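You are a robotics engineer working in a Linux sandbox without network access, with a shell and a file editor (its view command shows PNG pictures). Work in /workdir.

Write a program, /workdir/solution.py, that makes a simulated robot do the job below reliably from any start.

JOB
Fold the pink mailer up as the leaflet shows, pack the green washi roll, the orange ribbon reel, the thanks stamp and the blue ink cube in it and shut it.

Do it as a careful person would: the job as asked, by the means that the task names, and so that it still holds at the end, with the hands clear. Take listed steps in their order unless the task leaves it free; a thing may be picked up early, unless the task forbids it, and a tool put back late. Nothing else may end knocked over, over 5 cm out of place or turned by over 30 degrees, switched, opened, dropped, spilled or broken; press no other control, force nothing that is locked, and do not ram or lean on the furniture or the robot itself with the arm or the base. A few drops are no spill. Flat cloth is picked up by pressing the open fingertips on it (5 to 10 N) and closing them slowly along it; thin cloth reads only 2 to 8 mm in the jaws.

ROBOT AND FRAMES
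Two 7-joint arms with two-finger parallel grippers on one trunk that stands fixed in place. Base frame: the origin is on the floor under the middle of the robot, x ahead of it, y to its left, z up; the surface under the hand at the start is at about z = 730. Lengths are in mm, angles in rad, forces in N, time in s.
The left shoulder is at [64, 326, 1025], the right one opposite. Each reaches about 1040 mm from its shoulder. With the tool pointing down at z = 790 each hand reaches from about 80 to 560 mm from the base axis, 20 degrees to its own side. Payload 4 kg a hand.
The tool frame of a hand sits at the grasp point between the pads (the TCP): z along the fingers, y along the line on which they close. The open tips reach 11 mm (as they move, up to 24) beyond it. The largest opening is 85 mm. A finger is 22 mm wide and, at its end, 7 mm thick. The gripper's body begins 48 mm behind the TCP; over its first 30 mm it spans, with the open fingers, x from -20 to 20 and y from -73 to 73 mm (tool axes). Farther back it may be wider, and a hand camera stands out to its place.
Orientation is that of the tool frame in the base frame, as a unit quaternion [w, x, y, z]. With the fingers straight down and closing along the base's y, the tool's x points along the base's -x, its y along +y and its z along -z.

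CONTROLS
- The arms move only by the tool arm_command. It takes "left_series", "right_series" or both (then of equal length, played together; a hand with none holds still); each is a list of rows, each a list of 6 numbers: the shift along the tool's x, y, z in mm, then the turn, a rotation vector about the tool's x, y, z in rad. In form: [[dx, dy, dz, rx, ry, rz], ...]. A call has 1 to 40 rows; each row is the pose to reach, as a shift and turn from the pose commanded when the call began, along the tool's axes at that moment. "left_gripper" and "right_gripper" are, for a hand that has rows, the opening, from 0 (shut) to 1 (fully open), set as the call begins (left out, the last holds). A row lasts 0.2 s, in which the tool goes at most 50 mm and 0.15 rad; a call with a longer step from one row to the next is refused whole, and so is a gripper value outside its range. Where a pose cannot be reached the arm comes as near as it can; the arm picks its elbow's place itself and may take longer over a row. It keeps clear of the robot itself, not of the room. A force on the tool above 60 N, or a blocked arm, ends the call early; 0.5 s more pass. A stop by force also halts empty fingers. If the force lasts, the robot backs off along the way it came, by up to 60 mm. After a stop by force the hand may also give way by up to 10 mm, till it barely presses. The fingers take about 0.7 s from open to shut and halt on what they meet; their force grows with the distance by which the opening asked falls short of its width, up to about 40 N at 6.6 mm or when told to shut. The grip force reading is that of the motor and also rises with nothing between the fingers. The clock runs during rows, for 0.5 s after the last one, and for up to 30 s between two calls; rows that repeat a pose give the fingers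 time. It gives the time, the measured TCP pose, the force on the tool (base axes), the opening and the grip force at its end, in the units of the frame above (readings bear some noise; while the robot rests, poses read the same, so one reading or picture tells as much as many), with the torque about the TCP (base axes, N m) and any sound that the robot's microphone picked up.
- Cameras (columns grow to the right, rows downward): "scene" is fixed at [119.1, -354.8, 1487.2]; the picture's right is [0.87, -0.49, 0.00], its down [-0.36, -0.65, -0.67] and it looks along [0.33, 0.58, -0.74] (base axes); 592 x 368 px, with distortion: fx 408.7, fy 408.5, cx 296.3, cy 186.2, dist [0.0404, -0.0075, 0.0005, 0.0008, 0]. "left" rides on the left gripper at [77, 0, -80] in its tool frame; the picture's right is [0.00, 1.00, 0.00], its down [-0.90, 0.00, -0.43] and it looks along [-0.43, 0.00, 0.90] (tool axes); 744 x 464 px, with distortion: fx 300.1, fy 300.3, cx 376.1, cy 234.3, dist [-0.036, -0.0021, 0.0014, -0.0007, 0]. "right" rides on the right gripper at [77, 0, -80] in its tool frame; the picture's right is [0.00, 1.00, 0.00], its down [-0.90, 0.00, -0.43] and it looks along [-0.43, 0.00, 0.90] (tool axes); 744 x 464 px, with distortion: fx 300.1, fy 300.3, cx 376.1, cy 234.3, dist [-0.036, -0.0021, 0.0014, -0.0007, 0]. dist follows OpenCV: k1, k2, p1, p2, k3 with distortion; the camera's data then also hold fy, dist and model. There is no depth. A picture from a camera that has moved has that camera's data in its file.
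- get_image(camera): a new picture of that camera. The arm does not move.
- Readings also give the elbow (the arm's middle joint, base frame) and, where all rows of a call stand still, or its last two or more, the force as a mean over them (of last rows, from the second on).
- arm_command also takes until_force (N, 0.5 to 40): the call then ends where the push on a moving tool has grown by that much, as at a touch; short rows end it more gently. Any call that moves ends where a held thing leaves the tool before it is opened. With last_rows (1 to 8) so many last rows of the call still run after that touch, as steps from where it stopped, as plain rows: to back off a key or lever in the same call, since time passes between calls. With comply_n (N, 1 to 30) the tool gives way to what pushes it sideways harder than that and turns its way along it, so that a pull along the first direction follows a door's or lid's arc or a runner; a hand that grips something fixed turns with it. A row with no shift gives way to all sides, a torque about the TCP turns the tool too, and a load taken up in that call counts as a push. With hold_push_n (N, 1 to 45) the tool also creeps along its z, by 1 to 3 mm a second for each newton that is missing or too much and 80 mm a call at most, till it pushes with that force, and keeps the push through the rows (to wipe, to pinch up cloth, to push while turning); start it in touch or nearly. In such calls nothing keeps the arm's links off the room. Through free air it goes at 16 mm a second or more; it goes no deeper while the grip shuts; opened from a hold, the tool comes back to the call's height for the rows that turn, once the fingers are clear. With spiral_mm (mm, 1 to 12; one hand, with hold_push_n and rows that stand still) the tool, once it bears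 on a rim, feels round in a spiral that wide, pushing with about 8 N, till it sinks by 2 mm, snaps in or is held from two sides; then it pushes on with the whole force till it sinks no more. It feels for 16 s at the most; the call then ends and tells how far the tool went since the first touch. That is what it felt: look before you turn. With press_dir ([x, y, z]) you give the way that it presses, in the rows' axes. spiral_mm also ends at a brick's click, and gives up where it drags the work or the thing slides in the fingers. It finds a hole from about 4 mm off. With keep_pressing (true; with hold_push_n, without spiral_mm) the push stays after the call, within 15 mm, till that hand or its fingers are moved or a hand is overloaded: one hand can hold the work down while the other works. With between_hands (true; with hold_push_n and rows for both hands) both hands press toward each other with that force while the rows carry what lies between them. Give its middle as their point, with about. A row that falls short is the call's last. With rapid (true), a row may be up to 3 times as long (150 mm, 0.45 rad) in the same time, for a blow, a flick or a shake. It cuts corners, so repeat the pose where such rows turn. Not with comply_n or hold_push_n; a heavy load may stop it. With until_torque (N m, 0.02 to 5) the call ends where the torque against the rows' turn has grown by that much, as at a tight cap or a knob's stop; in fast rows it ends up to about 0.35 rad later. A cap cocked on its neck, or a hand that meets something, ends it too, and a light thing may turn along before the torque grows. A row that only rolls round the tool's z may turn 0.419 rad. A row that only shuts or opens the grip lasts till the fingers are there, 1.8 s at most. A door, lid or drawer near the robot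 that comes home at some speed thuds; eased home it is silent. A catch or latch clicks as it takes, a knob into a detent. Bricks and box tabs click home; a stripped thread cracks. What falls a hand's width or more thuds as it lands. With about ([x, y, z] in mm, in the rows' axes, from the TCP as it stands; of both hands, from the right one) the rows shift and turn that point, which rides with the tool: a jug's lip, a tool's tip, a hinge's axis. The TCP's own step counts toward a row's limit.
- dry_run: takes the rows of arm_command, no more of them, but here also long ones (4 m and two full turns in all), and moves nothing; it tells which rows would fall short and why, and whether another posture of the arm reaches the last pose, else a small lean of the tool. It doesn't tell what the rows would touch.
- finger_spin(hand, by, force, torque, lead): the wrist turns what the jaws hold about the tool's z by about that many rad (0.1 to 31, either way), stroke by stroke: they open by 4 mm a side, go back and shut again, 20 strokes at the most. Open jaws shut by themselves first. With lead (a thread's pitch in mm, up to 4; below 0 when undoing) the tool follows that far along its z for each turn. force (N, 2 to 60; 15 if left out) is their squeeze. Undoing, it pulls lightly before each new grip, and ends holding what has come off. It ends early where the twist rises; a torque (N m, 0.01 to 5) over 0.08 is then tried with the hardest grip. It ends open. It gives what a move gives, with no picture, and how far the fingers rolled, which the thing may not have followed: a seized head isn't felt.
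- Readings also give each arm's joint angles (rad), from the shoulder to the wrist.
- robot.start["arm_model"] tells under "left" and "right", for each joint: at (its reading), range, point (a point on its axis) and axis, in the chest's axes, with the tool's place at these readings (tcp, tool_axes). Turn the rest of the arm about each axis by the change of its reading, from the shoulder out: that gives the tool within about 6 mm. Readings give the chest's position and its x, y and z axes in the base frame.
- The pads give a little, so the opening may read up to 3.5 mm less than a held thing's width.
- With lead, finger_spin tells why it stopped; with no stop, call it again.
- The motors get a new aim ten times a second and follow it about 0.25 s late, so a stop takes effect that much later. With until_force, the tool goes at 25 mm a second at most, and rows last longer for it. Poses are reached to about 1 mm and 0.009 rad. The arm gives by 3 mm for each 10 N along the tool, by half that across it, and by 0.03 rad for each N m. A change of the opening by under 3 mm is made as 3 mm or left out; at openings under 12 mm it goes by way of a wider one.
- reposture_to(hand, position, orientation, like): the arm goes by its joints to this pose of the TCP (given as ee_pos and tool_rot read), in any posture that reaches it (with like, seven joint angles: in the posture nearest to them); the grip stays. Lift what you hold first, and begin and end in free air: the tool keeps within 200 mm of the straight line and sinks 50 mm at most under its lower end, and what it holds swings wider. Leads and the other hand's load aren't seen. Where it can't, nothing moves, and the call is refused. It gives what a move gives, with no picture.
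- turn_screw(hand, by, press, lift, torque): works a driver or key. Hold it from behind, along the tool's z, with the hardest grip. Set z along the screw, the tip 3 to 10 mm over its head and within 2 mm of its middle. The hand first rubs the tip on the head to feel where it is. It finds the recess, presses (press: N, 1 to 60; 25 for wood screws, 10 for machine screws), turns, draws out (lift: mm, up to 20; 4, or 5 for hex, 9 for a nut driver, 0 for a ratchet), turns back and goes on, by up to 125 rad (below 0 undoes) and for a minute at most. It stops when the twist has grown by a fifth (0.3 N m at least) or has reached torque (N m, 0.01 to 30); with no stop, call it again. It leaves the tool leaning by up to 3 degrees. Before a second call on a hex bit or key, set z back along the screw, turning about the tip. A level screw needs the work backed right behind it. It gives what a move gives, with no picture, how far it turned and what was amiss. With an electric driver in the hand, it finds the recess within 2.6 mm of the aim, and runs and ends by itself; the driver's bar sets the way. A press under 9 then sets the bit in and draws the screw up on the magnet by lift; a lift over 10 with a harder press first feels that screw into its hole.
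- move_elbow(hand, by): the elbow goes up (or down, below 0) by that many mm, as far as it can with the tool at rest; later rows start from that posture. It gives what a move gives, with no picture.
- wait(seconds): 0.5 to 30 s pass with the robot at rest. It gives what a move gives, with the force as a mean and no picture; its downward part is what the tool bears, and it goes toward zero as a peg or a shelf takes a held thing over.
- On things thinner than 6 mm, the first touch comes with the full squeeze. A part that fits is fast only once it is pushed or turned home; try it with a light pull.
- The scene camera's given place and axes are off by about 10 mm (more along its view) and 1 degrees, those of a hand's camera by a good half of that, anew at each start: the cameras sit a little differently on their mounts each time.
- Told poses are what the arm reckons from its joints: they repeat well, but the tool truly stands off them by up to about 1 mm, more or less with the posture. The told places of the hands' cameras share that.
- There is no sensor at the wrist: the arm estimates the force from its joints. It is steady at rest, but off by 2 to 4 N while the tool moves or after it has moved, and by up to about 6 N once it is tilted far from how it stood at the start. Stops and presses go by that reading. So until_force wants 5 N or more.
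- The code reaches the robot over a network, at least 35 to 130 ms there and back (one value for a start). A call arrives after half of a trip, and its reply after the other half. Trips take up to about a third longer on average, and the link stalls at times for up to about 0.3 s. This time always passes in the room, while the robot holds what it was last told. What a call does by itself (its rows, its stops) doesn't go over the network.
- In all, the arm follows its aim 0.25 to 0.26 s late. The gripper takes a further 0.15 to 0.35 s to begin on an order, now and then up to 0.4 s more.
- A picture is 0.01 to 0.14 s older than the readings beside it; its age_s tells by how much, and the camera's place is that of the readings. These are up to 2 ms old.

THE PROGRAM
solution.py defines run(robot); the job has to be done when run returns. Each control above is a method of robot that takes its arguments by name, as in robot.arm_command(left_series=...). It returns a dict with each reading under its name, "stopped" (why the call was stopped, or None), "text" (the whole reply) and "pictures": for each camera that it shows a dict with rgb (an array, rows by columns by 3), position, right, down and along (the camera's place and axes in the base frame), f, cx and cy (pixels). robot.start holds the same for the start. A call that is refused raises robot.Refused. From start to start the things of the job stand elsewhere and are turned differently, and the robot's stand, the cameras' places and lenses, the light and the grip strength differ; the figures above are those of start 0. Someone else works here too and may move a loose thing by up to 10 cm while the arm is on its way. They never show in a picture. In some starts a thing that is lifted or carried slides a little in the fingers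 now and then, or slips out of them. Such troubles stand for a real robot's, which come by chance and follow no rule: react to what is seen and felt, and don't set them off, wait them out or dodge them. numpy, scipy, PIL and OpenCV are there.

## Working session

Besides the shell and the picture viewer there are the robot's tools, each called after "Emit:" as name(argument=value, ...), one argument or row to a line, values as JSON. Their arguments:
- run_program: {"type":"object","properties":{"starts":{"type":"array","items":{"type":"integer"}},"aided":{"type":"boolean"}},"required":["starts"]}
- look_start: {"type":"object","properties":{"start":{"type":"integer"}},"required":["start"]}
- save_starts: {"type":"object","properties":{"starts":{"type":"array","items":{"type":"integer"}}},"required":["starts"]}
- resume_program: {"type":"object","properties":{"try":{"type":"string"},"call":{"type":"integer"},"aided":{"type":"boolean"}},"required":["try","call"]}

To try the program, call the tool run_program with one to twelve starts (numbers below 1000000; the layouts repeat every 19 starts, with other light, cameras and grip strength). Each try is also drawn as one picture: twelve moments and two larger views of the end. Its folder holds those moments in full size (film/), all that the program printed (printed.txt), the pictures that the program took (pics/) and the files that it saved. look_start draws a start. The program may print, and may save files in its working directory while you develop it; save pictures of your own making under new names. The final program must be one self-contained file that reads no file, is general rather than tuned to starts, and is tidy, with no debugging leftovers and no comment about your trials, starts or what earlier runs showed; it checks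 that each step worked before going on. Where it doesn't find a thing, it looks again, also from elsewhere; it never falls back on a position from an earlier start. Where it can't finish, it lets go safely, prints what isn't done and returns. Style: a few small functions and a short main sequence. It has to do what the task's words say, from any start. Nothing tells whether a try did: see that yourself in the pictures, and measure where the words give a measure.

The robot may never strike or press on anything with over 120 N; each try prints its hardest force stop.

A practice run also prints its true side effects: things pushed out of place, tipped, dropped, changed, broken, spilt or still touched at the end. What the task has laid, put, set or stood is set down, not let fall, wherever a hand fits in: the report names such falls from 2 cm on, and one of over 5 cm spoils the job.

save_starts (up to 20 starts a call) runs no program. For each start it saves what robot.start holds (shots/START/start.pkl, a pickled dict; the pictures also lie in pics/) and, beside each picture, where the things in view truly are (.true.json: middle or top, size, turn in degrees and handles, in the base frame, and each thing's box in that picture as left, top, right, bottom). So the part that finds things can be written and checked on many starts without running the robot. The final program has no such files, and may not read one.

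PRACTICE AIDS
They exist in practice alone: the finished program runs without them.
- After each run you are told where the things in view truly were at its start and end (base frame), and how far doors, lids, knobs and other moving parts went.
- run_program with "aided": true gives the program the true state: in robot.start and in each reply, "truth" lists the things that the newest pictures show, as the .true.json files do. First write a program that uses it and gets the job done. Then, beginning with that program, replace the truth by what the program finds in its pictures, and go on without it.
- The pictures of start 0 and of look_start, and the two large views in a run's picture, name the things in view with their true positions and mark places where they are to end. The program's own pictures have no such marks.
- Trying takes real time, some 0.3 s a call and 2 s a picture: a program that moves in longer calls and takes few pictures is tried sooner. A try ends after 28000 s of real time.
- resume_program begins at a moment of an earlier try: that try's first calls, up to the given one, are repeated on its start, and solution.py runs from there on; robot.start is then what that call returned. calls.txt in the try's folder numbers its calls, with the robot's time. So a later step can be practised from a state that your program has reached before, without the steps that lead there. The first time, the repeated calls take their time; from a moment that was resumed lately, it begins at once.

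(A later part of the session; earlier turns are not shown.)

```bash
cd /workdir && cat src/a_geom.py src/d_hands.py
```

```text
"""Folds the pink mailer, packs the four things in it and shuts it.

Lengths are in mm, angles in degrees. The mailer's own frame has u toward the lid, v to the left
and z up from the table. A hand's pose is [x, y, z of the shut fingertips, heading of its camera,
lean toward x, lean toward y].
"""
import re
from contextlib import suppress

import cv2
import numpy as np
from scipy.optimize import minimize
from scipy.spatial.transform import Rotation

X, Y, Z = np.eye(3)
TABLE = 730.0
TIP = 24.0
HAND = {1: 'left', -1: 'right'}
HANDS = ('left', 'right')
RIGHT_SHOULDER = np.array([64, -326, 1025])


class Blocked(Exception):
    """A hand has not got where it was sent, or has lost its hold."""


# ---------------------------------------------------------------- geometry

def sin(deg):
    return np.sin(np.radians(deg))


def cos(deg):
    return np.cos(np.radians(deg))


def rot(axis, deg=1.0):
    return cv2.Rodrigues(np.asarray(axis, float) * np.radians(deg))[0]


def axes(pose):
    return rot([-pose[5], pose[4], 0]) @ rot(Z, pose[3] - 180) @ np.diag([-1.0, 1, -1])


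def tool_axes(reading, hand):
    return Rotation.from_quat(np.roll(reading[hand + '_tool_rot'], -1)).as_matrix()


def tcp(pose):
    return pose[:3] - TIP * axes(pose)[:, 2]


def pose_of(point, tool, near):
    """The pose with this TCP and these tool axes whose heading is nearest to near."""
    up = -tool[:, 2]
    side = np.hypot(up[0], up[1])
    lean = up[:2] / max(side, 1e-9) * np.degrees(np.arctan2(side, up[2]))
    camera = rot([lean[1], -lean[0], 0]) @ tool[:, 0]
    heading = np.degrees(np.arctan2(camera[1], camera[0]))
    return np.r_[point + TIP * tool[:, 2], near + (heading - near + 180) % 360 - 180, lean]


def shortening(width):
    """How far the open fingertips stand back from their shut place."""
    return 57 - np.sqrt(57 ** 2 - (width / 2 - 5) ** 2) if width > 10 else 0.0


class Frame:
    """A place on the table. Called with a point in it, it gives a hand's pose."""

    def __init__(self, x, y, yaw=0.0):
        self.origin, self.yaw, self.turn = np.array([x, y, TABLE]), yaw, rot(Z, yaw)

    def __call__(self, point, heading, lean=(0, 0), width=0, pitch=0, corner=(0, 0)):
        """pitch leans the hand toward its camera; corner picks the spot of the tips (tool x, y) that is placed."""
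        place = self.origin + self.turn @ point
        tool = axes([0, 0, 0, heading + self.yaw, *(self.turn[:2, :2] @ lean)]) @ rot(Y, -pitch)
        return pose_of(place - tool @ [*corner, TIP - shortening(width)], tool, heading + self.yaw)

    def touch(self, point, push, heading, lean):
        """The pose in which the shut fingertips, pushing that way, just reach the point."""
        across, along, _ = np.abs(push @ axes([0, 0, 0, heading, *lean]))
        return self(point - push * (11 * across + 6.5 * along), heading, lean)

    def tilted(self, pose, u, z, deg):
        """The pose tilted toward the lid about the line along v through u, z."""
        turn, pivot = rot(self.turn @ Y, deg), self.origin + self.turn @ [u, 0, z]
        return pose_of(pivot + turn @ (tcp(pose) - pivot), turn @ axes(pose), pose[3])

    def local(self, point):
        return (point - self.origin) @ self.turn


def die_cut():
    """The blank's panels: name -> parent, a point on the crease, the crease's axis, outline."""
    def whole(half):
        return half + [(u, -v) for u, v in half[::-1]]

    panels = {'base': (None, None, None, whole([(-64, 98), (64, 98)])),
              'front': ('base', (-64, 0), Y, whole([(-126.8, 95), (-64, 95)])),
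              'back': ('base', (64, 0), -Y, whole([(64, 95), (127.5, 95)])),
              'lid': ('back', (127, 0), -Y, whole([(127, 88), (252, 88)])),
              'tuck': ('lid', (252, 0), -Y, whole([(252, 83), (291, 82.5), (302, 77), (308, 65)]))}
    ear = [(67, 95), (125, 95), (122.8, 130), (109, 155), (67, 155)]
    inner = whole([(168, 61), (229.5, 58), (229.5, 46), (232, 43), (232, 24), (229.5, 21)])
    wing = [(130.5, 87), (245.5, 87), (226.5, 141.5), (183, 141.5), (154, 124), (143, 114.5), (135.7, 105)]
    for s, side in HAND.items():
        for name, parent, crease, outline in (
                ('front_ear', 'front', 95, [(-u, v) for u, v in ear]),
                ('back_ear', 'back', 95, ear),
                ('outer', 'base', 98, [(-65.5, 98), (65.5, 98), (65.5, 161), (-65.5, 161)]),
                ('top', side + '_outer', 161, [(-61, 161), (61, 161), (61, 168), (-61, 168)]),
                ('inner', side + '_top', 168, [(u, v) for v, u in inner]),
                ('wing', 'lid', 87, wing)):
            panels[f'{side}_{name}'] = (parent, (0, s * crease), s * X, [(u, s * v) for u, v in outline])
    return panels


PANELS = die_cut()


def placements(state):
    """Each panel's turn and shift in the base frame, for the mailer's place and crease angles."""
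    placed = {'base': (rot(Z, state['yaw']), np.array([state['x'], state['y'], TABLE + 1.5]))}
    for name, (parent, point, axis, _) in list(PANELS.items())[1:]:
        (turn, shift), fold, crease = placed[parent], rot(axis, state[name]), np.r_[point, 0]
        placed[name] = turn @ fold, shift + turn @ (crease - fold @ crease)
    return placed


def edge_samples(outline):
    """Points along an outline and the outward normal at each."""
    corners = np.array(outline, float)
    way = np.sign(cv2.contourArea(corners.astype(np.float32), True))
    points, normals = [], []
    for a, b in zip(corners, np.roll(corners, -1, 0)):
        length = np.linalg.norm(b - a)
        for share in np.arange(3, length - 2, 5) / length:
            points.append([*(a + share * (b - a)), 0])
            normals.append(np.array([b[1] - a[1], a[0] - b[0], 0]) * way / length)
    return np.array(points), np.array(normals)


CORNERS = {name: np.c_[panel[3], np.zeros(len(panel[3]))] for name, panel in PANELS.items()}
EDGES = {name: edge_samples(panel[3]) for name, panel in PANELS.items()}


# ---------------------------------------------------------------- the hands

def raised(pose, height):
    """The pose moved straight up to at least this height over the table."""
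    return np.r_[pose[:2], max(pose[2], TABLE + height), pose[3:]]


def shifted(pose, shift):
    return pose + np.r_[shift, 0, 0, 0]


def rows_through(start, poses, step, turn):
    """Rows from the start through the poses, none of them longer than step or turn."""
    rows = [start]
    for pose in poses:
        change = pose - rows[-1]
        count = max((np.linalg.norm(change[:3]) + .42 * np.linalg.norm(change[4:])) / step, np.linalg.norm(change[3:]) / turn, 1)
        rows += list(np.linspace(rows[-1], pose, int(np.ceil(count - 1e-6)) + 1)[1:])
    return rows[1:]


class Hand:
    """One arm. aim is the pose that it was last told; it is unsure after the arm has given way."""

    def __init__(self, job, side):
        self.job, self.side, self.name = job, side, HAND[side]
        self.aim, self.unsure, self.taken_from = np.zeros(6), False, None

    def read(self, what):
        return np.array(self.job.reading[f'{self.name}_{what}'])

    def pose(self):
        return pose_of(self.read('ee_pos'), tool_axes(self.job.reading, self.name), self.aim[3])

    def view(self):
        picture = self.job.robot.get_image(camera=self.name)['pictures'][self.name]
        return View(self.name, picture, self.job.reading, self.job.state)

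    def unfold(self, pose, like):
        """Brings the arm into a posture near these joint angles."""
        self.job.reading = self.job.robot.reposture_to(hand=self.name, position=tcp(pose).tolist(), like=like,
                                                       orientation=np.roll(Rotation.from_matrix(axes(pose)).as_quat(), 1).tolist())
        self.aim = pose

    def send(self, rows, options):
        """Plays up to 40 rows. Returns how many of them are dealt with, or None if the hand has stopped at a touch."""
        start, tool = tcp(self.aim), axes(self.aim)
        series = [[*(tcp(row) - start) @ tool, *Rotation.from_matrix(tool.T @ axes(row)).as_rotvec()] for row in rows]
        if 'press_dir' in options:
            options = {**options, 'press_dir': (options['press_dir'] @ tool).tolist()}
        reply = self.job.reading = self.job.robot.arm_command(**{self.name + '_series': np.array(series).tolist()}, **options)
        self.job.clicks += reply['text'].count('click')
        cut = re.search(r'(?:stopped in|arm can:) row (\d+)', reply['text'])
        self.aim, self.unsure = rows[-1], self.unsure or bool(cut) or 'hold_push_n' in options
        if reply['stopped']:
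            for hand in self.job.hands.values():
                hand.aim, hand.unsure = hand.pose(), True
            if 'held thing left' in reply['stopped']:
                return int(cut[1]) - 1
            if 'until_force' in options and 'passed its limit' not in reply['stopped']:
                return None
            raise Blocked(reply['stopped'])
        if cut or 'hold_push_n' in options:
            self.aim = shifted(self.pose(), -self.read('ft_force') / [2, 2, 3])
        return int(cut[1]) if cut else len(rows)

    def go(self, *poses, jaws=None, step=40, turn=7.5, still=0, **options):
        """Takes the hand through the poses. Returns whether it has stopped at a touch."""
        poses = poses or [self.aim]
        rows = rows_through(self.aim, poses, step, turn) + [poses[-1]] * still
        if jaws is not None:
            options[self.name + '_gripper'] = jaws / 85
        cuts = done = 0
        while rows and cuts < 4 and (done := self.send(rows[:40], options)) is not None:
            cuts += done < len(rows[:40])
            rows = rows_through(self.aim, rows[done:], step, turn)
        miss = np.linalg.norm(self.pose()[:3] - self.aim[:3])
        if np.linalg.norm(self.read('ft_force')) < 5 and (self.unsure or miss > 3.5 and self.aim[2] > TABLE + 70):
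            self.aim, self.unsure = self.pose(), False
        if done is not None and 'hold_push_n' not in options and np.linalg.norm(self.aim[:3] - poses[-1][:3]) > 30:
            raise Blocked('out of reach')
        return done is None

    def rise(self, height=110, jaws=None):
        self.go(raised(self.aim, height), jaws=jaws)

    def pinch(self, least, most, *poses):
        """Shuts the jaws and checks the width of what they hold."""
        self.go(*poses, jaws=0, still=2)
        if not least <= self.read('gripper_width') <= most:
            raise Blocked('not gripped')

    def bear(self, force):
        """Presses down until the push has reached this force."""
        for _ in range(6):
            lack = force - self.read('ft_force')[2]
            if lack > 3:
                self.go(shifted(self.aim, -min(lack / 2.6, 10) * Z), step=4)

    def holds_down(self, pose):
        return self.read('ft_force')[2] > 12 and np.linalg.norm(self.pose()[:2] - pose[:2]) < 15

    def hold_down(self, pose, force=25, back=0.2, jaws=0):
        """Presses the card onto the table. The push is turned back against the hand's lean, so that it does not shove."""
        if not self.holds_down(pose):
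            self.go(raised(pose, 130), jaws=jaws)
            self.go(raised(pose, 30), pose)
            self.go(still=5, hold_push_n=force, keep_pressing=True, press_dir=rot([pose[5], -pose[4], 0], back) @ -Z)


class Job:
    """The robot, its newest readings and what is known of the mailer and the cameras."""

    def __init__(self, robot):
        self.robot, self.reading, self.clicks = robot, robot.start, 0
        self.state = dict.fromkeys([*list(PANELS)[1:], *mount('left'), *mount('right')], 0.0)
        self.state.update(x=430.0, y=200.0, yaw=0.0)
        self.hands = {side: Hand(self, side) for side in HAND}
        self.left, self.right = self.hands[1], self.hands[-1]

    @property
    def box(self):
        return Frame(self.state['x'], self.state['y'], self.state['yaw'])

    def moved_to(self, frame):
        self.state.update(x=frame.origin[0], y=frame.origin[1], yaw=frame.yaw)

    def lookout(self, side, height=190):
        """A pose beside the mailer from which the hand's camera sees all of it."""
        return Frame(self.state['x'], self.state['y'])((-30, side * 170, height), 180, (0, side * 28), pitch=10)

    def stand_by(self, side):
        """Lifts a hand off and takes it to its lookout."""
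        self.hands[side].rise()
        self.hands[side].go(self.lookout(side))

    def look(self, expected=(), slack=4):
        """Fits the mailer's place and creases to new pictures. expected holds the angles of those just bent."""
        self.state.update(expected)
        expected_state = dict(self.state)
        spread = {**dict.fromkeys(dict(expected), 12), 'x': slack, 'y': slack, 'yaw': slack / 2}
        views = [hand.view() for hand in self.hands.values()]
        search(self.state, views, spread)
        return refine(self.state, views, {**dict.fromkeys(list(PANELS)[1:], 1.5), **spread}, expected_state)

    def withdraw(self):
        """Lets go of everything and draws both hands back."""
        for hand in sorted(self.hands.values(), key=lambda h: h.read('ft_force')[2] > 12):
            with suppress(Blocked):
                if hand.taken_from is not None:
                    set_down(hand, hand.taken_from)
            with suppress(Blocked):
                if hand.read('gripper_width') > 1.5:
                    hand.go(jaws=min(hand.read('gripper_width') + 15, 85))
                hand.go(shifted(hand.aim, -50 * axes(hand.aim)[:, 2]))
        for side in (-1, 1, -1):
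            with suppress(Blocked):
                self.stand_by(side)

    def manage(self, step, *details):
        """Tries a step until it has worked, four times at the most."""
        for _ in range(4):
            try:
                if step(self, *details):
                    return True
            except (Blocked, self.robot.Refused):
                self.withdraw()
                self.look(slack=10)
        return False
```

```bash
cd /workdir && cat src/e_fold.py
```

```text
# ---------------------------------------------------------------- folding the tray of the box

def front_holding_pose(box):
    return np.r_[box((36, -10, 10), 0)[:3], 30, 10, 28]


def survey(job):
    """Finds the flat blank, and how the cameras sit on the hands, from pictures all round it."""
    job.left.unfold(np.array([450, 330, 980, 45, 0, 0.0]), [0, .4, 0, 1.5, 0, 1.3, 1.0])
    job.right.unfold(np.array([420, -150, 980, 120, 0, 0.0]), [0, .4, 0, 1.5, 0, 1.3, 1.5])
    views, place = [], {'x': 30, 'y': 30, 'yaw': 10}
    for tour in (lambda: (job.lookout(1, 250), job.lookout(-1, 250)),
                 lambda: (np.r_[job.box((110, 80, 170), 0)[:3], 10, 0, 15], job.lookout(-1, 130)),
                 lambda: (raised(front_holding_pose(job.box), 130), job.box((-142, -30, 120), 90, (8, -15)))):
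        for hand, pose in zip(job.hands.values(), tour()):
            hand.go(pose, jaws=0)
        views += [hand.view() for hand in job.hands.values()]
        search(job.state, views[-2:], place)
    mounts = dict(zip(mount('left') + mount('right'), [5, 5, 5, .6, .6, .6] * 2))
    for _ in range(2):
        agreeing = refine(job.state, views, {**place, **mounts}, {**job.state, **dict.fromkeys(mounts, 0)})
    return min(agreeing) >= 25


def lift_edge(hand, box, crease, out, width, heading, aside, push, arcs):
    """Presses the fingertips against a flat panel's edge and carries it up by friction.

    out leads from the crease to that edge. Each arc is its first and last angle and that of the push.
    """
    def tips(far, high):
        return box.touch(crease + far * out + (high + 11 * sin(aside)) * Z, -out, heading, -8 * out[:2] - (0, aside))

    hand.go(tips(width + 8, 110), jaws=0)
    hand.go(*[tips(width + far, high) for far, high in ((8, 30), (8, 15), (8, 3), (8, -.7), (0, -.7), (-4, -.7), (-8, -.7), (-8, -4))])
    hand.go(still=5, hold_push_n=push, press_dir=box.turn @ -out)
    start = tips(width, -4)
    for first, last, slant in arcs:
        arc = [tips(width * cos(a), width * sin(a)) for a in range(first, last + 1, 3)]
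        hand.aim, start = start, arc[-1]
        hand.go(*arc, hold_push_n=push, press_dir=box.turn @ (-out * cos(slant) - Z * sin(slant)))


def hold_for_front(job):
    """Holds the base down and makes sure that the blank still lies where it was seen."""
    pose = front_holding_pose(job.box)
    if not job.left.holds_down(pose):
        job.left.hold_down(pose, 28, back=0)
        job.look()
        if not job.left.holds_down(front_holding_pose(job.box)):
            raise Blocked('the blank has moved')


def lift_front(job):
    hold_for_front(job)
    box, hand = job.box, job.right
    lift_edge(hand, box, np.array([-64, -30, 0]), -X, 62.5, 90, 15, 17, [(0, 57, 20)])
    hand.go(shifted(hand.aim, box.turn @ (-8, 0, 12)), shifted(hand.aim, box.turn @ (-70, 0, 30)), step=20)
    job.look({'front': 25})
    return job.state['front'] > 15


def crease_front(job):
    hold_for_front(job)
    box, now = job.box, job.state['front']

    def tips(u, z):
        return box.touch((u, -45, max(z, 6)), X, 90, (-5, -20))

    job.right.go(tips(-82 - 62.5 * cos(now), 80), tips(-80 - 62.5 * cos(now), 62.5 * sin(now) - 20),
                 *[tips(-66 - 62.5 * cos(a), 62.5 * sin(a) - 20) for a in np.arange(now, 91, 7)],
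                 *[tips(-63 - 42 * cos(a), 42 * sin(a)) for a in range(100, 131, 10)], jaws=0)
    job.right.go(tips(-60, 45), tips(-100, 45), tips(-120, 110))
    job.look({'front': 67})
    return job.state['front'] > 50


def front_grip(box, z=20.5, u=-64):
    return box((u, -45, z), 90, (0, -30))


def lift_back(job):
    """Draws the blank to the working place, holds the back wall down and swings the base up like a book's cover."""
    box, u, left, right = job.box, -64 - 35 * cos(job.state['front']), job.left, job.right
    place, final = Frame(max(box.origin[0] - 65, 350), 305), Frame(410, 305)
    left.rise()
    left.go(place((118, -10, 190), 0, (25, 25)))
    right.go(front_grip(box, 95, u), front_grip(box, 20, u), jaws=60)
    right.pinch(1.5, 6)
    right.go(front_grip(Frame(*place.origin[:2], box.yaw)), front_grip(place), step=20, turn=4)
    job.moved_to(place)
    left.hold_down(place((116, -10, 10), 0, (20, 25)), 28)

    def swung(a):
        return shifted(place.tilted(front_grip(place), -64, 0, a * .22), [128 - 128 * cos(a), 0, 128 * sin(a)])

    right.go(*[swung(a) for a in (*range(10, 91, 10), 80, 68, 56, 44)])
    left.go(shifted(left.aim, 25 * Z), place((140, 120, 110), 0, (15, 30)), place((120, 200, 200), 30, (10, 30)))
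    right.go(*[swung(a) for a in (33, 22, 11, 0)], front_grip(final))
    right.go(jaws=60, still=2)
    right.rise()
    job.moved_to(final)
    job.look({'back': 35, 'front': 64}, slack=8)
    return job.state['back'] > 15


def crease_back(job):
    """Swings the lid over by its far edge, which bends the back wall well past upright."""
    box, now = job.box, job.state['back']

    def tips(a, behind=0, above=0):
        lean, far = (np.interp(a, [30, 90], [-8, 0]), 15), np.interp(a, [90, 150], [222, 150])
        u, z = (244 * cos(a) + 2, 244 * sin(a) - 25) if a <= 90 else (far * cos(a) + 2 * sin(a), far * sin(a) - 2 * cos(a))
        return box.touch((64 + u + behind, -20, z + above), -X, 180, lean)

    job.right.hold_down(box((0, -200, 12), 90, (0, -28), width=60), jaws=60)
    job.left.go(box((120, 170, 290), 150, (0, 20)), tips(now, -70, 90), tips(now, 24, 55), tips(now, 24), jaws=0)
    job.left.go(*[tips(a) for a in (*np.arange(now, 91, 9), 99, 108, 117, 126, 135, 144)])
    job.left.go(*[tips(a) for a in (135, 126, 114, 102, 90, 80, 70)], tips(70, 15, 80), box((120, 170, 290), 180, (0, 20)), job.lookout(1))
    job.look({'back': 62, 'lid': 8})
    return job.state['back'] > 50


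def hold_base(job, side):
    """Has the hand of this side hold the base down, and the other one stand by."""
    pose = job.box((5, 14 * side, 10), 180, (-10, 22 * side))
    if not job.hands[side].holds_down(pose):
        job.stand_by(-side)
        job.hands[side].hold_down(pose)
        job.look()


def fold_ear(job, side, end):
    """Sweeps an ear in from behind. end is -1 for the front wall and 1 for the back wall."""
    hold_base(job, -side)
    box, hand, name = job.box, job.hands[side], f"{HAND[side]}_{'back' if end > 0 else 'front'}_ear"

    def tips(a):
        along, push = np.array([-end * sin(a), side * cos(a), 0]), np.array([-end * cos(a), -side * sin(a), 0])
        lean = (np.interp(a, [20, 80, 140], [0, -10, -16]) * (end > 0), side * np.interp(a, [20, 130], [46 if end > 0 else 25, 20]))
        return box.touch(np.array([end * 64, side * 95, 28]) + 44 * along - 1.5 * push, push, 180, lean)

    behind = shifted(tips(0), box.turn @ (end * 45, 0, 0))
    hand.go(shifted(behind, box.turn @ (0, side * (70 if end > 0 else 20), 60)), behind, *[tips(a) for a in range(-15, 151, 15)], jaws=0)
    hand.go(tips(120), tips(90), tips(60), box((end * 10, side * 190, 100), 180, (0, side * 30)), job.lookout(side))
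    job.look({name: 72})
    return job.state[name] > 45


def lift_inner(job, side):
    hold_base(job, -side)
    box, hand, name = job.box, job.hands[side], HAND[side] + '_inner'
    lift_edge(hand, box, np.array([0, side * 165, 0]), side * Y, 65, 180, 0, 12, [(0, 45, 20), (48, 84, 65), (87, 120, 100)])
    hand.go(shifted(hand.aim, 25 * Z), box((0, side * 225, 85), 180), job.lookout(side))
    job.look({name: 72})
    return job.state[name] > 45


def lift_outer(job, side):
    """Pinches the raised inner wall and lifts the outer wall by it."""
    hold_base(job, -side)
    box, hand, name, now = job.box, job.hands[side], HAND[side], job.state[HAND[side] + '_inner']

    def grip(outer, inner, far=38):
        v, z = 98 + 70 * cos(outer) + far * cos(outer + inner), 1.5 + 70 * sin(outer) + far * sin(outer + inner)
        return box((0, side * v, z), 180, (0, side * (90 - outer - inner)))

    hand.go(grip(0, now, 100), grip(0, now), jaws=43)
    hand.pinch(1.5, 6)
    hand.go(*[grip(a, np.interp(a, [0, 30], [now, 55])) for a in range(5, 51, 5)], *[grip(a, 60) for a in (42, 34, 24)])
    hand.go(jaws=43, still=2)
    hand.go(grip(24, 60, 90), job.lookout(side))
    job.look({name + '_outer': 22, name + '_inner': 59})
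    return job.state[name + '_outer'] > 12


def astride(box, side, v, z, lean, width, u=0, pitch=0):
    """The pose of jaws across a side wall whose outer fingertip is at v, z."""
    return box((u, side * (v - width / 2 * cos(lean)), z + width / 2 * sin(lean)), 180, (0, side * lean), width, pitch)


def behind_outer(angle, far=52):
    """v and z of a point on the outer face of the outer wall."""
    return 98 + far * cos(angle) + 2 * sin(angle), far * sin(angle) - 2 * cos(angle)


def crease_outer(job, side):
    """Gets a finger under the outer wall and pushes it upright."""
    box, hand = job.box, job.hands[side]

    def under(a):
        return astride(box, side, *behind_outer(a, np.interp(a, [20, 50], [59, 52])), np.interp(a, [20, 50], [58, 50]), 85)

    hand.go(*[astride(box, side, v, z, lean, 85) for v, z, lean in ((235, 100, 35), (225, 45, 50), (190, 15, 58))], jaws=85)
    hand.go(under(15), step=15)
    hand.go(*[under(a) for a in (20, *range(26, 99, 8), 80, 60, 48)], astride(box, side, *behind_outer(48, 130), 50, 85))
    hand.go(astride(box, side, *behind_outer(48, 115), 50, 44), jaws=44, still=2)
    job.state[HAND[side] + '_outer'] = 45


def catch_wall(job, side):
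    """Takes both plies of the side wall between the open jaws."""
    job.hands[side].go(*[astride(job.box, side, *behind_outer(a, far), 50, 44, 20, 10)
                         for a, far in ((36, 110), (34, 75), (42, 58), (55, 54), (75, 54))], step=15)


def wall_grip(box, side, z):
    """Jaws across the doubled wall, leaning so that the gripper's body bears on its ridge."""
    return astride(box, side, 100, z, 0, 10, 22, 37)


def snap_wall(job, side):
    """Rolls the inner wall over, squeezes it to the outer wall and presses its tabs into their slots."""
    box, hand, name = job.box, job.hands[side], HAND[side]
    rolled = [astride(box, side, 100, z, lean, 44, 22, pitch) for z, lean, pitch in ((42, 35, 18), (36, 25, 24), (32, 15, 30), (28, 0, 37))]
    if hand.go(astride(box, side, *behind_outer(90), 50, 44, 20, 12), *rolled, step=12, turn=5, until_force=30):
        raise Blocked('the inner wall has not rolled over')
    for jaws in (32, 22, 14):
        hand.go(astride(box, side, 100, 27, 0, jaws, 22, 37), jaws=jaws, still=1)
    hand.pinch(7, 14, wall_grip(box, side, 27))
    job.clicks = 0
    for jaws in (9, 12, 0):
        if job.clicks < 2:
            hand.go(wall_grip(box, side, 24), jaws=jaws, still=2)
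            hand.go(wall_grip(box, side, 10), step=5)
            hand.bear(36)
        for force in (44, 50):
            if job.clicks < 2:
                hand.bear(force)
    hand.go(wall_grip(box, side, 19), step=8)
    hand.go(jaws=22, still=1)
    hand.go(*[astride(box, side, 99.5, z, 0, 10, u, pitch) for z, u, pitch in ((30, 8, 25), (85, -5, 10))], job.lookout(side))
    if job.clicks >= 2:
        job.state.update({name + '_outer': 90, name + '_top': 86, name + '_inner': 94, name + '_front_ear': 90, name + '_back_ear': 90,
                          'front': 90, 'back': 89})
    return job.clicks >= 2


def lock_right(job):
    """Locks the right wall while the left hand squeezes the left ears together, which sets the front and back upright."""
    hold_base(job, 1)
    crease_outer(job, -1)
    box, left = job.box, job.left

    def on_ears(v, z, width):
        return box((0, v, z), -90, (-2, 6), width)

    left.rise(125)
    left.go(on_ears(112, 130, 85))
    left.go(on_ears(112, 80, 85), jaws=85, still=2)
    left.go(on_ears(110, 62, 85), step=6)
    catch_wall(job, -1)
    for v, z, jaws in ((106, 58, 72), (101, 54, 58), (97, 49, 44), (93, 43, 32)):
        left.go(on_ears(v, z, jaws), jaws=jaws, still=2)
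    locked = snap_wall(job, -1)
    job.stand_by(1)
    job.look({'left_front_ear': 82, 'left_back_ear': 82})
    return locked


def side_grip(box, side, z=36):
    return box((-15 - .36 * z, side * 95, z), 180, (-20, 0))


def grip_side(job, side):
    """Holds the box by a finished side wall."""
    box, hand = job.box, job.hands[side]
    if np.linalg.norm(hand.pose()[:3] - side_grip(box, side)[:3]) > 15:
        hand.go(box((-50, side * 190, 130), 180, (-12, side * 15)), side_grip(box, side, 95), side_grip(box, side), jaws=34)
        hand.pinch(7, 14)


def leave_side(job, side):
    hand = job.hands[side]
    if hand.aim[2] < TABLE + 60:
        hand.go(jaws=30)
        hand.go(side_grip(job.box, side, 95), job.box((-50, side * 190, 140), 180, (-12, side * 20)), job.lookout(side))


def draw_box(job, place):
    grip_side(job, -1)
    job.right.go(side_grip(place, -1), step=30)
    job.moved_to(place)
    job.stand_by(1)
    job.look()


def lock_left(job):
    draw_box(job, Frame(492, 290))
    crease_outer(job, 1)
    catch_wall(job, 1)
    return snap_wall(job, 1)
```

```bash
cd /workdir && cat src/f_pack.py src/g_shut.py src/h_run.py src/c_things.py
```

```text
# ---------------------------------------------------------------- packing

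def bring_near(job):
    """Draws the box to where the right hand reaches all of it."""
    draw_box(job, Frame(465, 200))
    leave_side(job, -1)
    job.look()
    return abs(job.state['yaw']) < 10


def seek(job, thing):
    """Looks down on the table from one place after another until the thing is seen."""
    for x, y in ((400, -150), (400, -300), (500, -60), (330, 0), (400, 130)):
        job.right.go(Frame(x, y)((0, 0, 270), 180, pitch=-15), jaws=85)
        place = find_thing(thing, job.right.view(), job.state, (x + 20, y), (210, 260))
        if place is not None:
            return place
    return None


def grasp_pose(thing, place):
    """The grasp that is nearest to the heading in the box, among those that the right arm reaches with ease."""
    turns = place[2] + np.arange(-360, 361, thing.repeat) if thing.repeat else np.arange(-120, 181, 30)
    poses = [Frame(*place[:2], turn - 180)((0, -thing.offset, 10), 180, width=thing.grip, pitch=thing.pitch)
             for turn in turns if -130 <= turn <= 208]
    return min(poses, key=lambda pose: abs(pose[3] - 180)
               + 10 * max(abs(np.linalg.norm(pose[:3] - 333 * axes(pose)[:, 2] - RIGHT_SHOULDER) - 470) - 195, 0))


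def pick_up(job, thing):
    """Grasps the thing, after a last look from close above it."""
    hand, place = job.right, seek(job, thing)
    for _ in range(3):
        if place is None:
            return False
        hand.go(raised(grasp_pose(thing, place), 110), jaws=thing.opening)
        before, place = place, find_thing(thing, hand.view(), job.state, place[:2], 30)
        if place is not None and np.linalg.norm(place[:2] - before[:2]) < 15:
            break
    else:
        return False
    pose = grasp_pose(thing, place)
    hand.go(raised(pose, 36))
    if hand.go(pose, step=5, until_force=6) and hand.aim[2] > pose[2] + 4:
        hand.rise()
        return False
    hand.go(jaws=thing.grip - 8, still=3)
    hand.taken_from = hand.aim
    return True


def has_hold(hand, thing):
    return abs(hand.read('gripper_width') - thing.grip + 1) < 5


def set_down(hand, pose):
    """Lowers what the hand holds until it stands, and lets go. Returns how far above the pose that was."""
    back = -axes(pose)[:, 2]
    hand.go(raised(hand.aim, 100), shifted(pose, 85 * back), shifted(pose, 22 * back))
    hand.go(shifted(pose, -6 * back), step=4, until_force=6)
    high, hand.taken_from = hand.aim[2] - pose[2], None
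    hand.go(jaws=min(hand.read('gripper_width') + 9, 85), still=2)
    hand.go(shifted(pose, 90 * back))
    return high


def pack(job, thing):
    hand, box = job.right, job.box
    gate = box((-45, -190, 105), 180)
    if not pick_up(job, thing):
        return False
    hand.rise(100)
    if has_hold(hand, thing):
        hand.go(gate, box((-30, thing.slot[1] - thing.offset, 100), 180, pitch=thing.pitch))
    if not has_hold(hand, thing):
        hand.taken_from = None
        hand.rise(140)
        return False
    high = set_down(hand, box((thing.slot[0], thing.slot[1] - thing.offset, 9), 180, width=thing.grip, pitch=thing.pitch))
    hand.go(box((-60, -30, 130), 180, pitch=0), jaws=85)
    place = find_thing(thing, hand.view(), job.state, (box.origin + box.turn @ (*thing.slot, 0))[:2], 15)
    hand.go(gate)
    return high < 10


# ---------------------------------------------------------------- shutting the lid

def on_lid(state, far, lean=None):
    """u and z of the lid's mid-plane at this distance from its crease."""
    lean = lid_lean(state) if lean is None else lean
    return np.array([64 + 63 * cos(state['back']) - far * sin(lean), 1.5 + 63 * sin(state['back']) + far * cos(lean)])


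def lid_lean(state):
    return state['back'] + state['lid'] - 90


def crease_wing(job, side):
    """Sweeps a wing in front of the lid and pinches it flat against it, so that it springs back to a right angle."""
    grip_side(job, -side)
    leave_side(job, side)
    box, hand, name, crease = job.box, job.hands[side], HAND[side] + '_wing', on_lid(job.state, 40)[0]

    def jaws_at(u, v, width):
        """u and v place the inner corner of the front finger, from the wing's crease."""
        return box((crease + u + width / 2, side * (v + 8), 98), 90 * side, (0, side * 50), width)

    hand.go(jaws_at(-60, 180, 44), jaws_at(25, 175, 44), jaws_at(25, 125, 44), jaws=44)
    hand.go(*[jaws_at(8 * cos(a) - 40 * sin(a), 89 + 40 * cos(a), 44) for a in range(0, 91, 15)], step=15)
    hand.go(jaws_at(-38, 70, 44), step=10)
    hand.go(jaws_at(-33, 50, 40), jaws=40, step=10)
    for jaws in (30, 20, 10, 0):
        hand.go(jaws_at(4 - max(jaws, 6), 50, max(jaws, 6)), jaws=jaws, still=2)
    for jaws in (20, 44, 78):
        hand.go(jaws_at(6 - jaws, 50, jaws), jaws=jaws, still=2)
    hand.go(jaws_at(-72, 160, 78), job.lookout(1) if side > 0 else side_lookout(box))
    job.look({name: 92})
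    return job.state[name] > 75


def side_lookout(box):
    """A lookout for the right hand with its camera turned to the right."""
    return box((-60, -170, 230), -110, (-5, -25))


def crease_tuck(job):
    """Pinches the tuck flap from the side and twists it forward."""
    grip_side(job, 1)
    leave_side(job, -1)
    box, hand, (u, z), lean = job.box, job.right, on_lid(job.state, 125), lid_lean(job.state)

    def grip(a, back=0):
        return box.tilted(box((u, -48 - back * sin(62), z + 26 + back * cos(62)), -90, (0, -62)), u, z, -lean - a)

    now = job.state['tuck']
    hand.go(box((-30, -170, 270), -90, (0, -30)), grip(now, 80), grip(now), jaws=51)
    hand.pinch(1.5, 6)
    hand.go(*[grip(a) for a in (*np.linspace(now, 105, 12), *np.linspace(95, 55, 5))])
    hand.go(jaws=34)
    hand.go(grip(55, 70), side_lookout(box))
    job.look({'tuck': 53, 'lid': 8})
    return job.state['tuck'] > 35


def shut_lid(job):
    """Squeezes lid and tuck flap into a V between the open jaws and carries the flap in behind the front wall."""
    leave_side(job, 1)
    box, left, right, lean, jaws = job.box, job.left, job.right, lid_lean(job.state), 37

    def backstop(behind, z):
        return box((75 + behind, 10, z), 0, (0, 32), 60, 30)

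    def straddle(point, tilt, finger):
        """The pose with the inner corner of the front (1) or rear (-1) fingertip at the point."""
        return box.tilted(box((point[0], 0, point[1]), -90, (0, -36), jaws, corner=(11, finger * jaws / 2)), *point, tilt)

    def at_tuck(lid, tuck, far, tilt):
        along, out = np.array([-sin(lid + tuck), cos(lid + tuck)]), np.array([cos(lid + tuck), sin(lid + tuck)])
        return straddle(on_lid(job.state, 125, lid) + far * along + 1.5 * (out - [cos(lid), sin(lid)]), tilt - lid, 1)

    def at_lid(lid, far, tilt):
        return straddle(on_lid(job.state, far, lid) + 1.5 * np.array([cos(lid), sin(lid)]), tilt, -1)

    left.go(box((-20, 220, 150), 150, (0, 20)), box((110, 220, 110), 20, (20, 10)), backstop(30, 56), backstop(8, 34), backstop(0, 34), jaws=60)
    right.go(box((-10, -170, 260), -90, (0, -36)), at_tuck(lean, 20, 70, 8), at_tuck(lean, 35, 42, 8), jaws=jaws)
    right.go(*[at_tuck(lean, *way) for way in ((50, 41, 8), (65, 39, 8), (80, 37, 11), (95, 36, 20), (110, 36, 29), (124, 36, 36))], step=15)
    right.go(*[at_tuck(a, 124, 36, 36) for a in np.linspace(lean + 3, 69, 16)], step=15)
    right.go(at_lid(73, 94, -24), at_lid(80, 103, -10), step=15)
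    right.go(at_lid(93, 103, -10), step=10)
    right.go(shifted(right.aim, 40 * Z), box((-80, -40, 170), -90, (0, -36)), side_lookout(box))
    left.go(backstop(20, 56), backstop(20, 146), box((100, 200, 190), 30, (10, 20)), job.lookout(1))
    job.look({'lid': 90, 'tuck': 90, 'left_wing': 92, 'right_wing': 92}, slack=10)
    return job.state['lid'] > 80


# ---------------------------------------------------------------- the job

STEPS = [('find the blank', survey),
         ('lift the front wall', lift_front),
         ('fold the front wall', crease_front),
         ('lift the back wall', lift_back),
         ('fold the back wall', crease_back),
         *[(f'fold a {HAND[side]} ear', fold_ear, side, end) for side in (-1, 1) for end in (-1, 1)],
         *[(f'{what} the {HAND[side]} wall', step, side) for side in (1, -1) for what, step in (('bend', lift_inner), ('lift', lift_outer))],
         ('lock the right wall', lock_right),
         ('lock the left wall', lock_left),
         ('bring the box near', bring_near),
         *[(f'pack the {thing.name}', pack, thing) for thing in THINGS],
         ('fold the left wing', crease_wing, 1),
         ('fold the tuck flap', crease_tuck),
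         ('fold the right wing', crease_wing, -1),
         ('shut the lid', shut_lid)]


def run(robot):
    job = Job(robot)
    for number, (_, *step) in enumerate(STEPS):
        if not job.manage(*step):
            job.withdraw()
            print('Not done:', '; '.join(what for what, *_ in STEPS[number:]))
            return
    print('The mailer is folded, packed and shut.')
# ---------------------------------------------------------------- seeing the things

class Thing:
    """A thing to pack: its top face, the colour that marks it, how it is gripped and where it goes."""

    def __init__(self, name, half, repeat, colour, grip, offset, slot):
        self.name, self.half, self.repeat, self.colour = name, np.array(half, float), repeat, np.float32(colour)
        self.grip, self.offset, self.slot = grip, offset, slot
        self.opening, self.pitch = grip + (11 if offset else 24), 18 if slot[0] > 0 else 0

    def depth(self, x, y, yaw):
        """How far points lie inside the top face's rim, and along which of its four sides."""
        a, b = x * cos(yaw) + y * sin(yaw), y * cos(yaw) - x * sin(yaw)
        along, across = self.half[0] - np.abs(a), self.half[1] - np.abs(b)
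        side = np.where(along < across, a > 0, 2 + (b > 0))
        return (np.minimum(along, across) if self.repeat else self.half[0] - np.hypot(x, y)), side


THINGS = [Thing('blue ink cube', (20, 20), 90, (-.6, -.4, 1), 40, 0, (30, 28)),
          Thing('thanks stamp', (25, 17), 180, (-.5, 1.5, 0), 34, 0, (29, -32)),
          Thing('green washi roll', (24, 24), 0, (-.5, 1, -.5), 13, 17.5, (-27, 47)),
          Thing('orange ribbon reel', (22.5, 22.5), 0, (1, 0, -1), 50, 0, (-27, -22))]


def find_thing(thing, view, state, middle, reach):
    """The thing's x, y and turn within reach of the middle, or None."""
    xs, ys = (np.arange(c - r - 36, c + r + 36, 2.0) for c, r in zip(middle, np.broadcast_to(reach, 2)))
    rgb, shown = view.from_above(state, xs, ys, TABLE + 21.5)
    mark = np.log(rgb + 12) @ thing.colour
    x, y = np.mgrid[-34:35:2, -34:35:2][::-1]
    best = (0.12, None)
    for yaw in np.arange(0, thing.repeat or 1, 10):
        depth, side = thing.depth(x, y, yaw)

        def mean(values, where):
            return cv2.filter2D(values, -1, np.float32(where) / where.sum())

        score = np.min([mean(mark, (side == k) & (depth > 1) & (depth < 7)) - mean(mark, (side == k) & (depth < -1) & (depth > -7))
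                        for k in range(4)], 0) * (mean(np.float32(shown), depth > -4) > .9)
        row, column = np.unravel_index(np.argmax(score[17:-17, 17:-17]), np.subtract(score.shape, 34))
        if score[row + 17, column + 17] > best[0]:
            best = score[row + 17, column + 17], (xs[column + 17], ys[row + 17], yaw)
    return best[1] and sharpen(thing, view, state, np.array(best[1]))


def sharpen(thing, view, state, place):
    """Moves the outline of the thing's top face onto the edges in the picture."""
    steps = np.arange(-40, 40.1, 0.8)
    rgb, _ = view.from_above(state, place[0] + steps, place[1] + steps, TABLE + 21.5)
    slope = np.gradient(rgb @ thing.colour)[::-1]
    toward = view.camera(state)[0] - [*place[:2], TABLE]
    x, y = np.meshgrid(steps, steps)

    def fit(change):
        depth, _ = thing.depth(x - change[0], y - change[1], place[2] + change[2])
        inward = np.gradient(depth / 0.8)[::-1]
        facing = np.clip(1 + 3 * (inward[0] * toward[0] + inward[1] * toward[1]) / toward[2], .25, 1)
        return -np.sum(np.exp(-depth ** 2 / 3) * facing * (slope[0] * inward[0] + slope[1] * inward[1]))

    return place + minimize(fit, np.zeros(3), method='Nelder-Mead',
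                            options={'initial_simplex': np.r_[[[0, 0, 0]], np.diag([2, 2, 5])], 'xatol': .1, 'fatol': 5}).x
```

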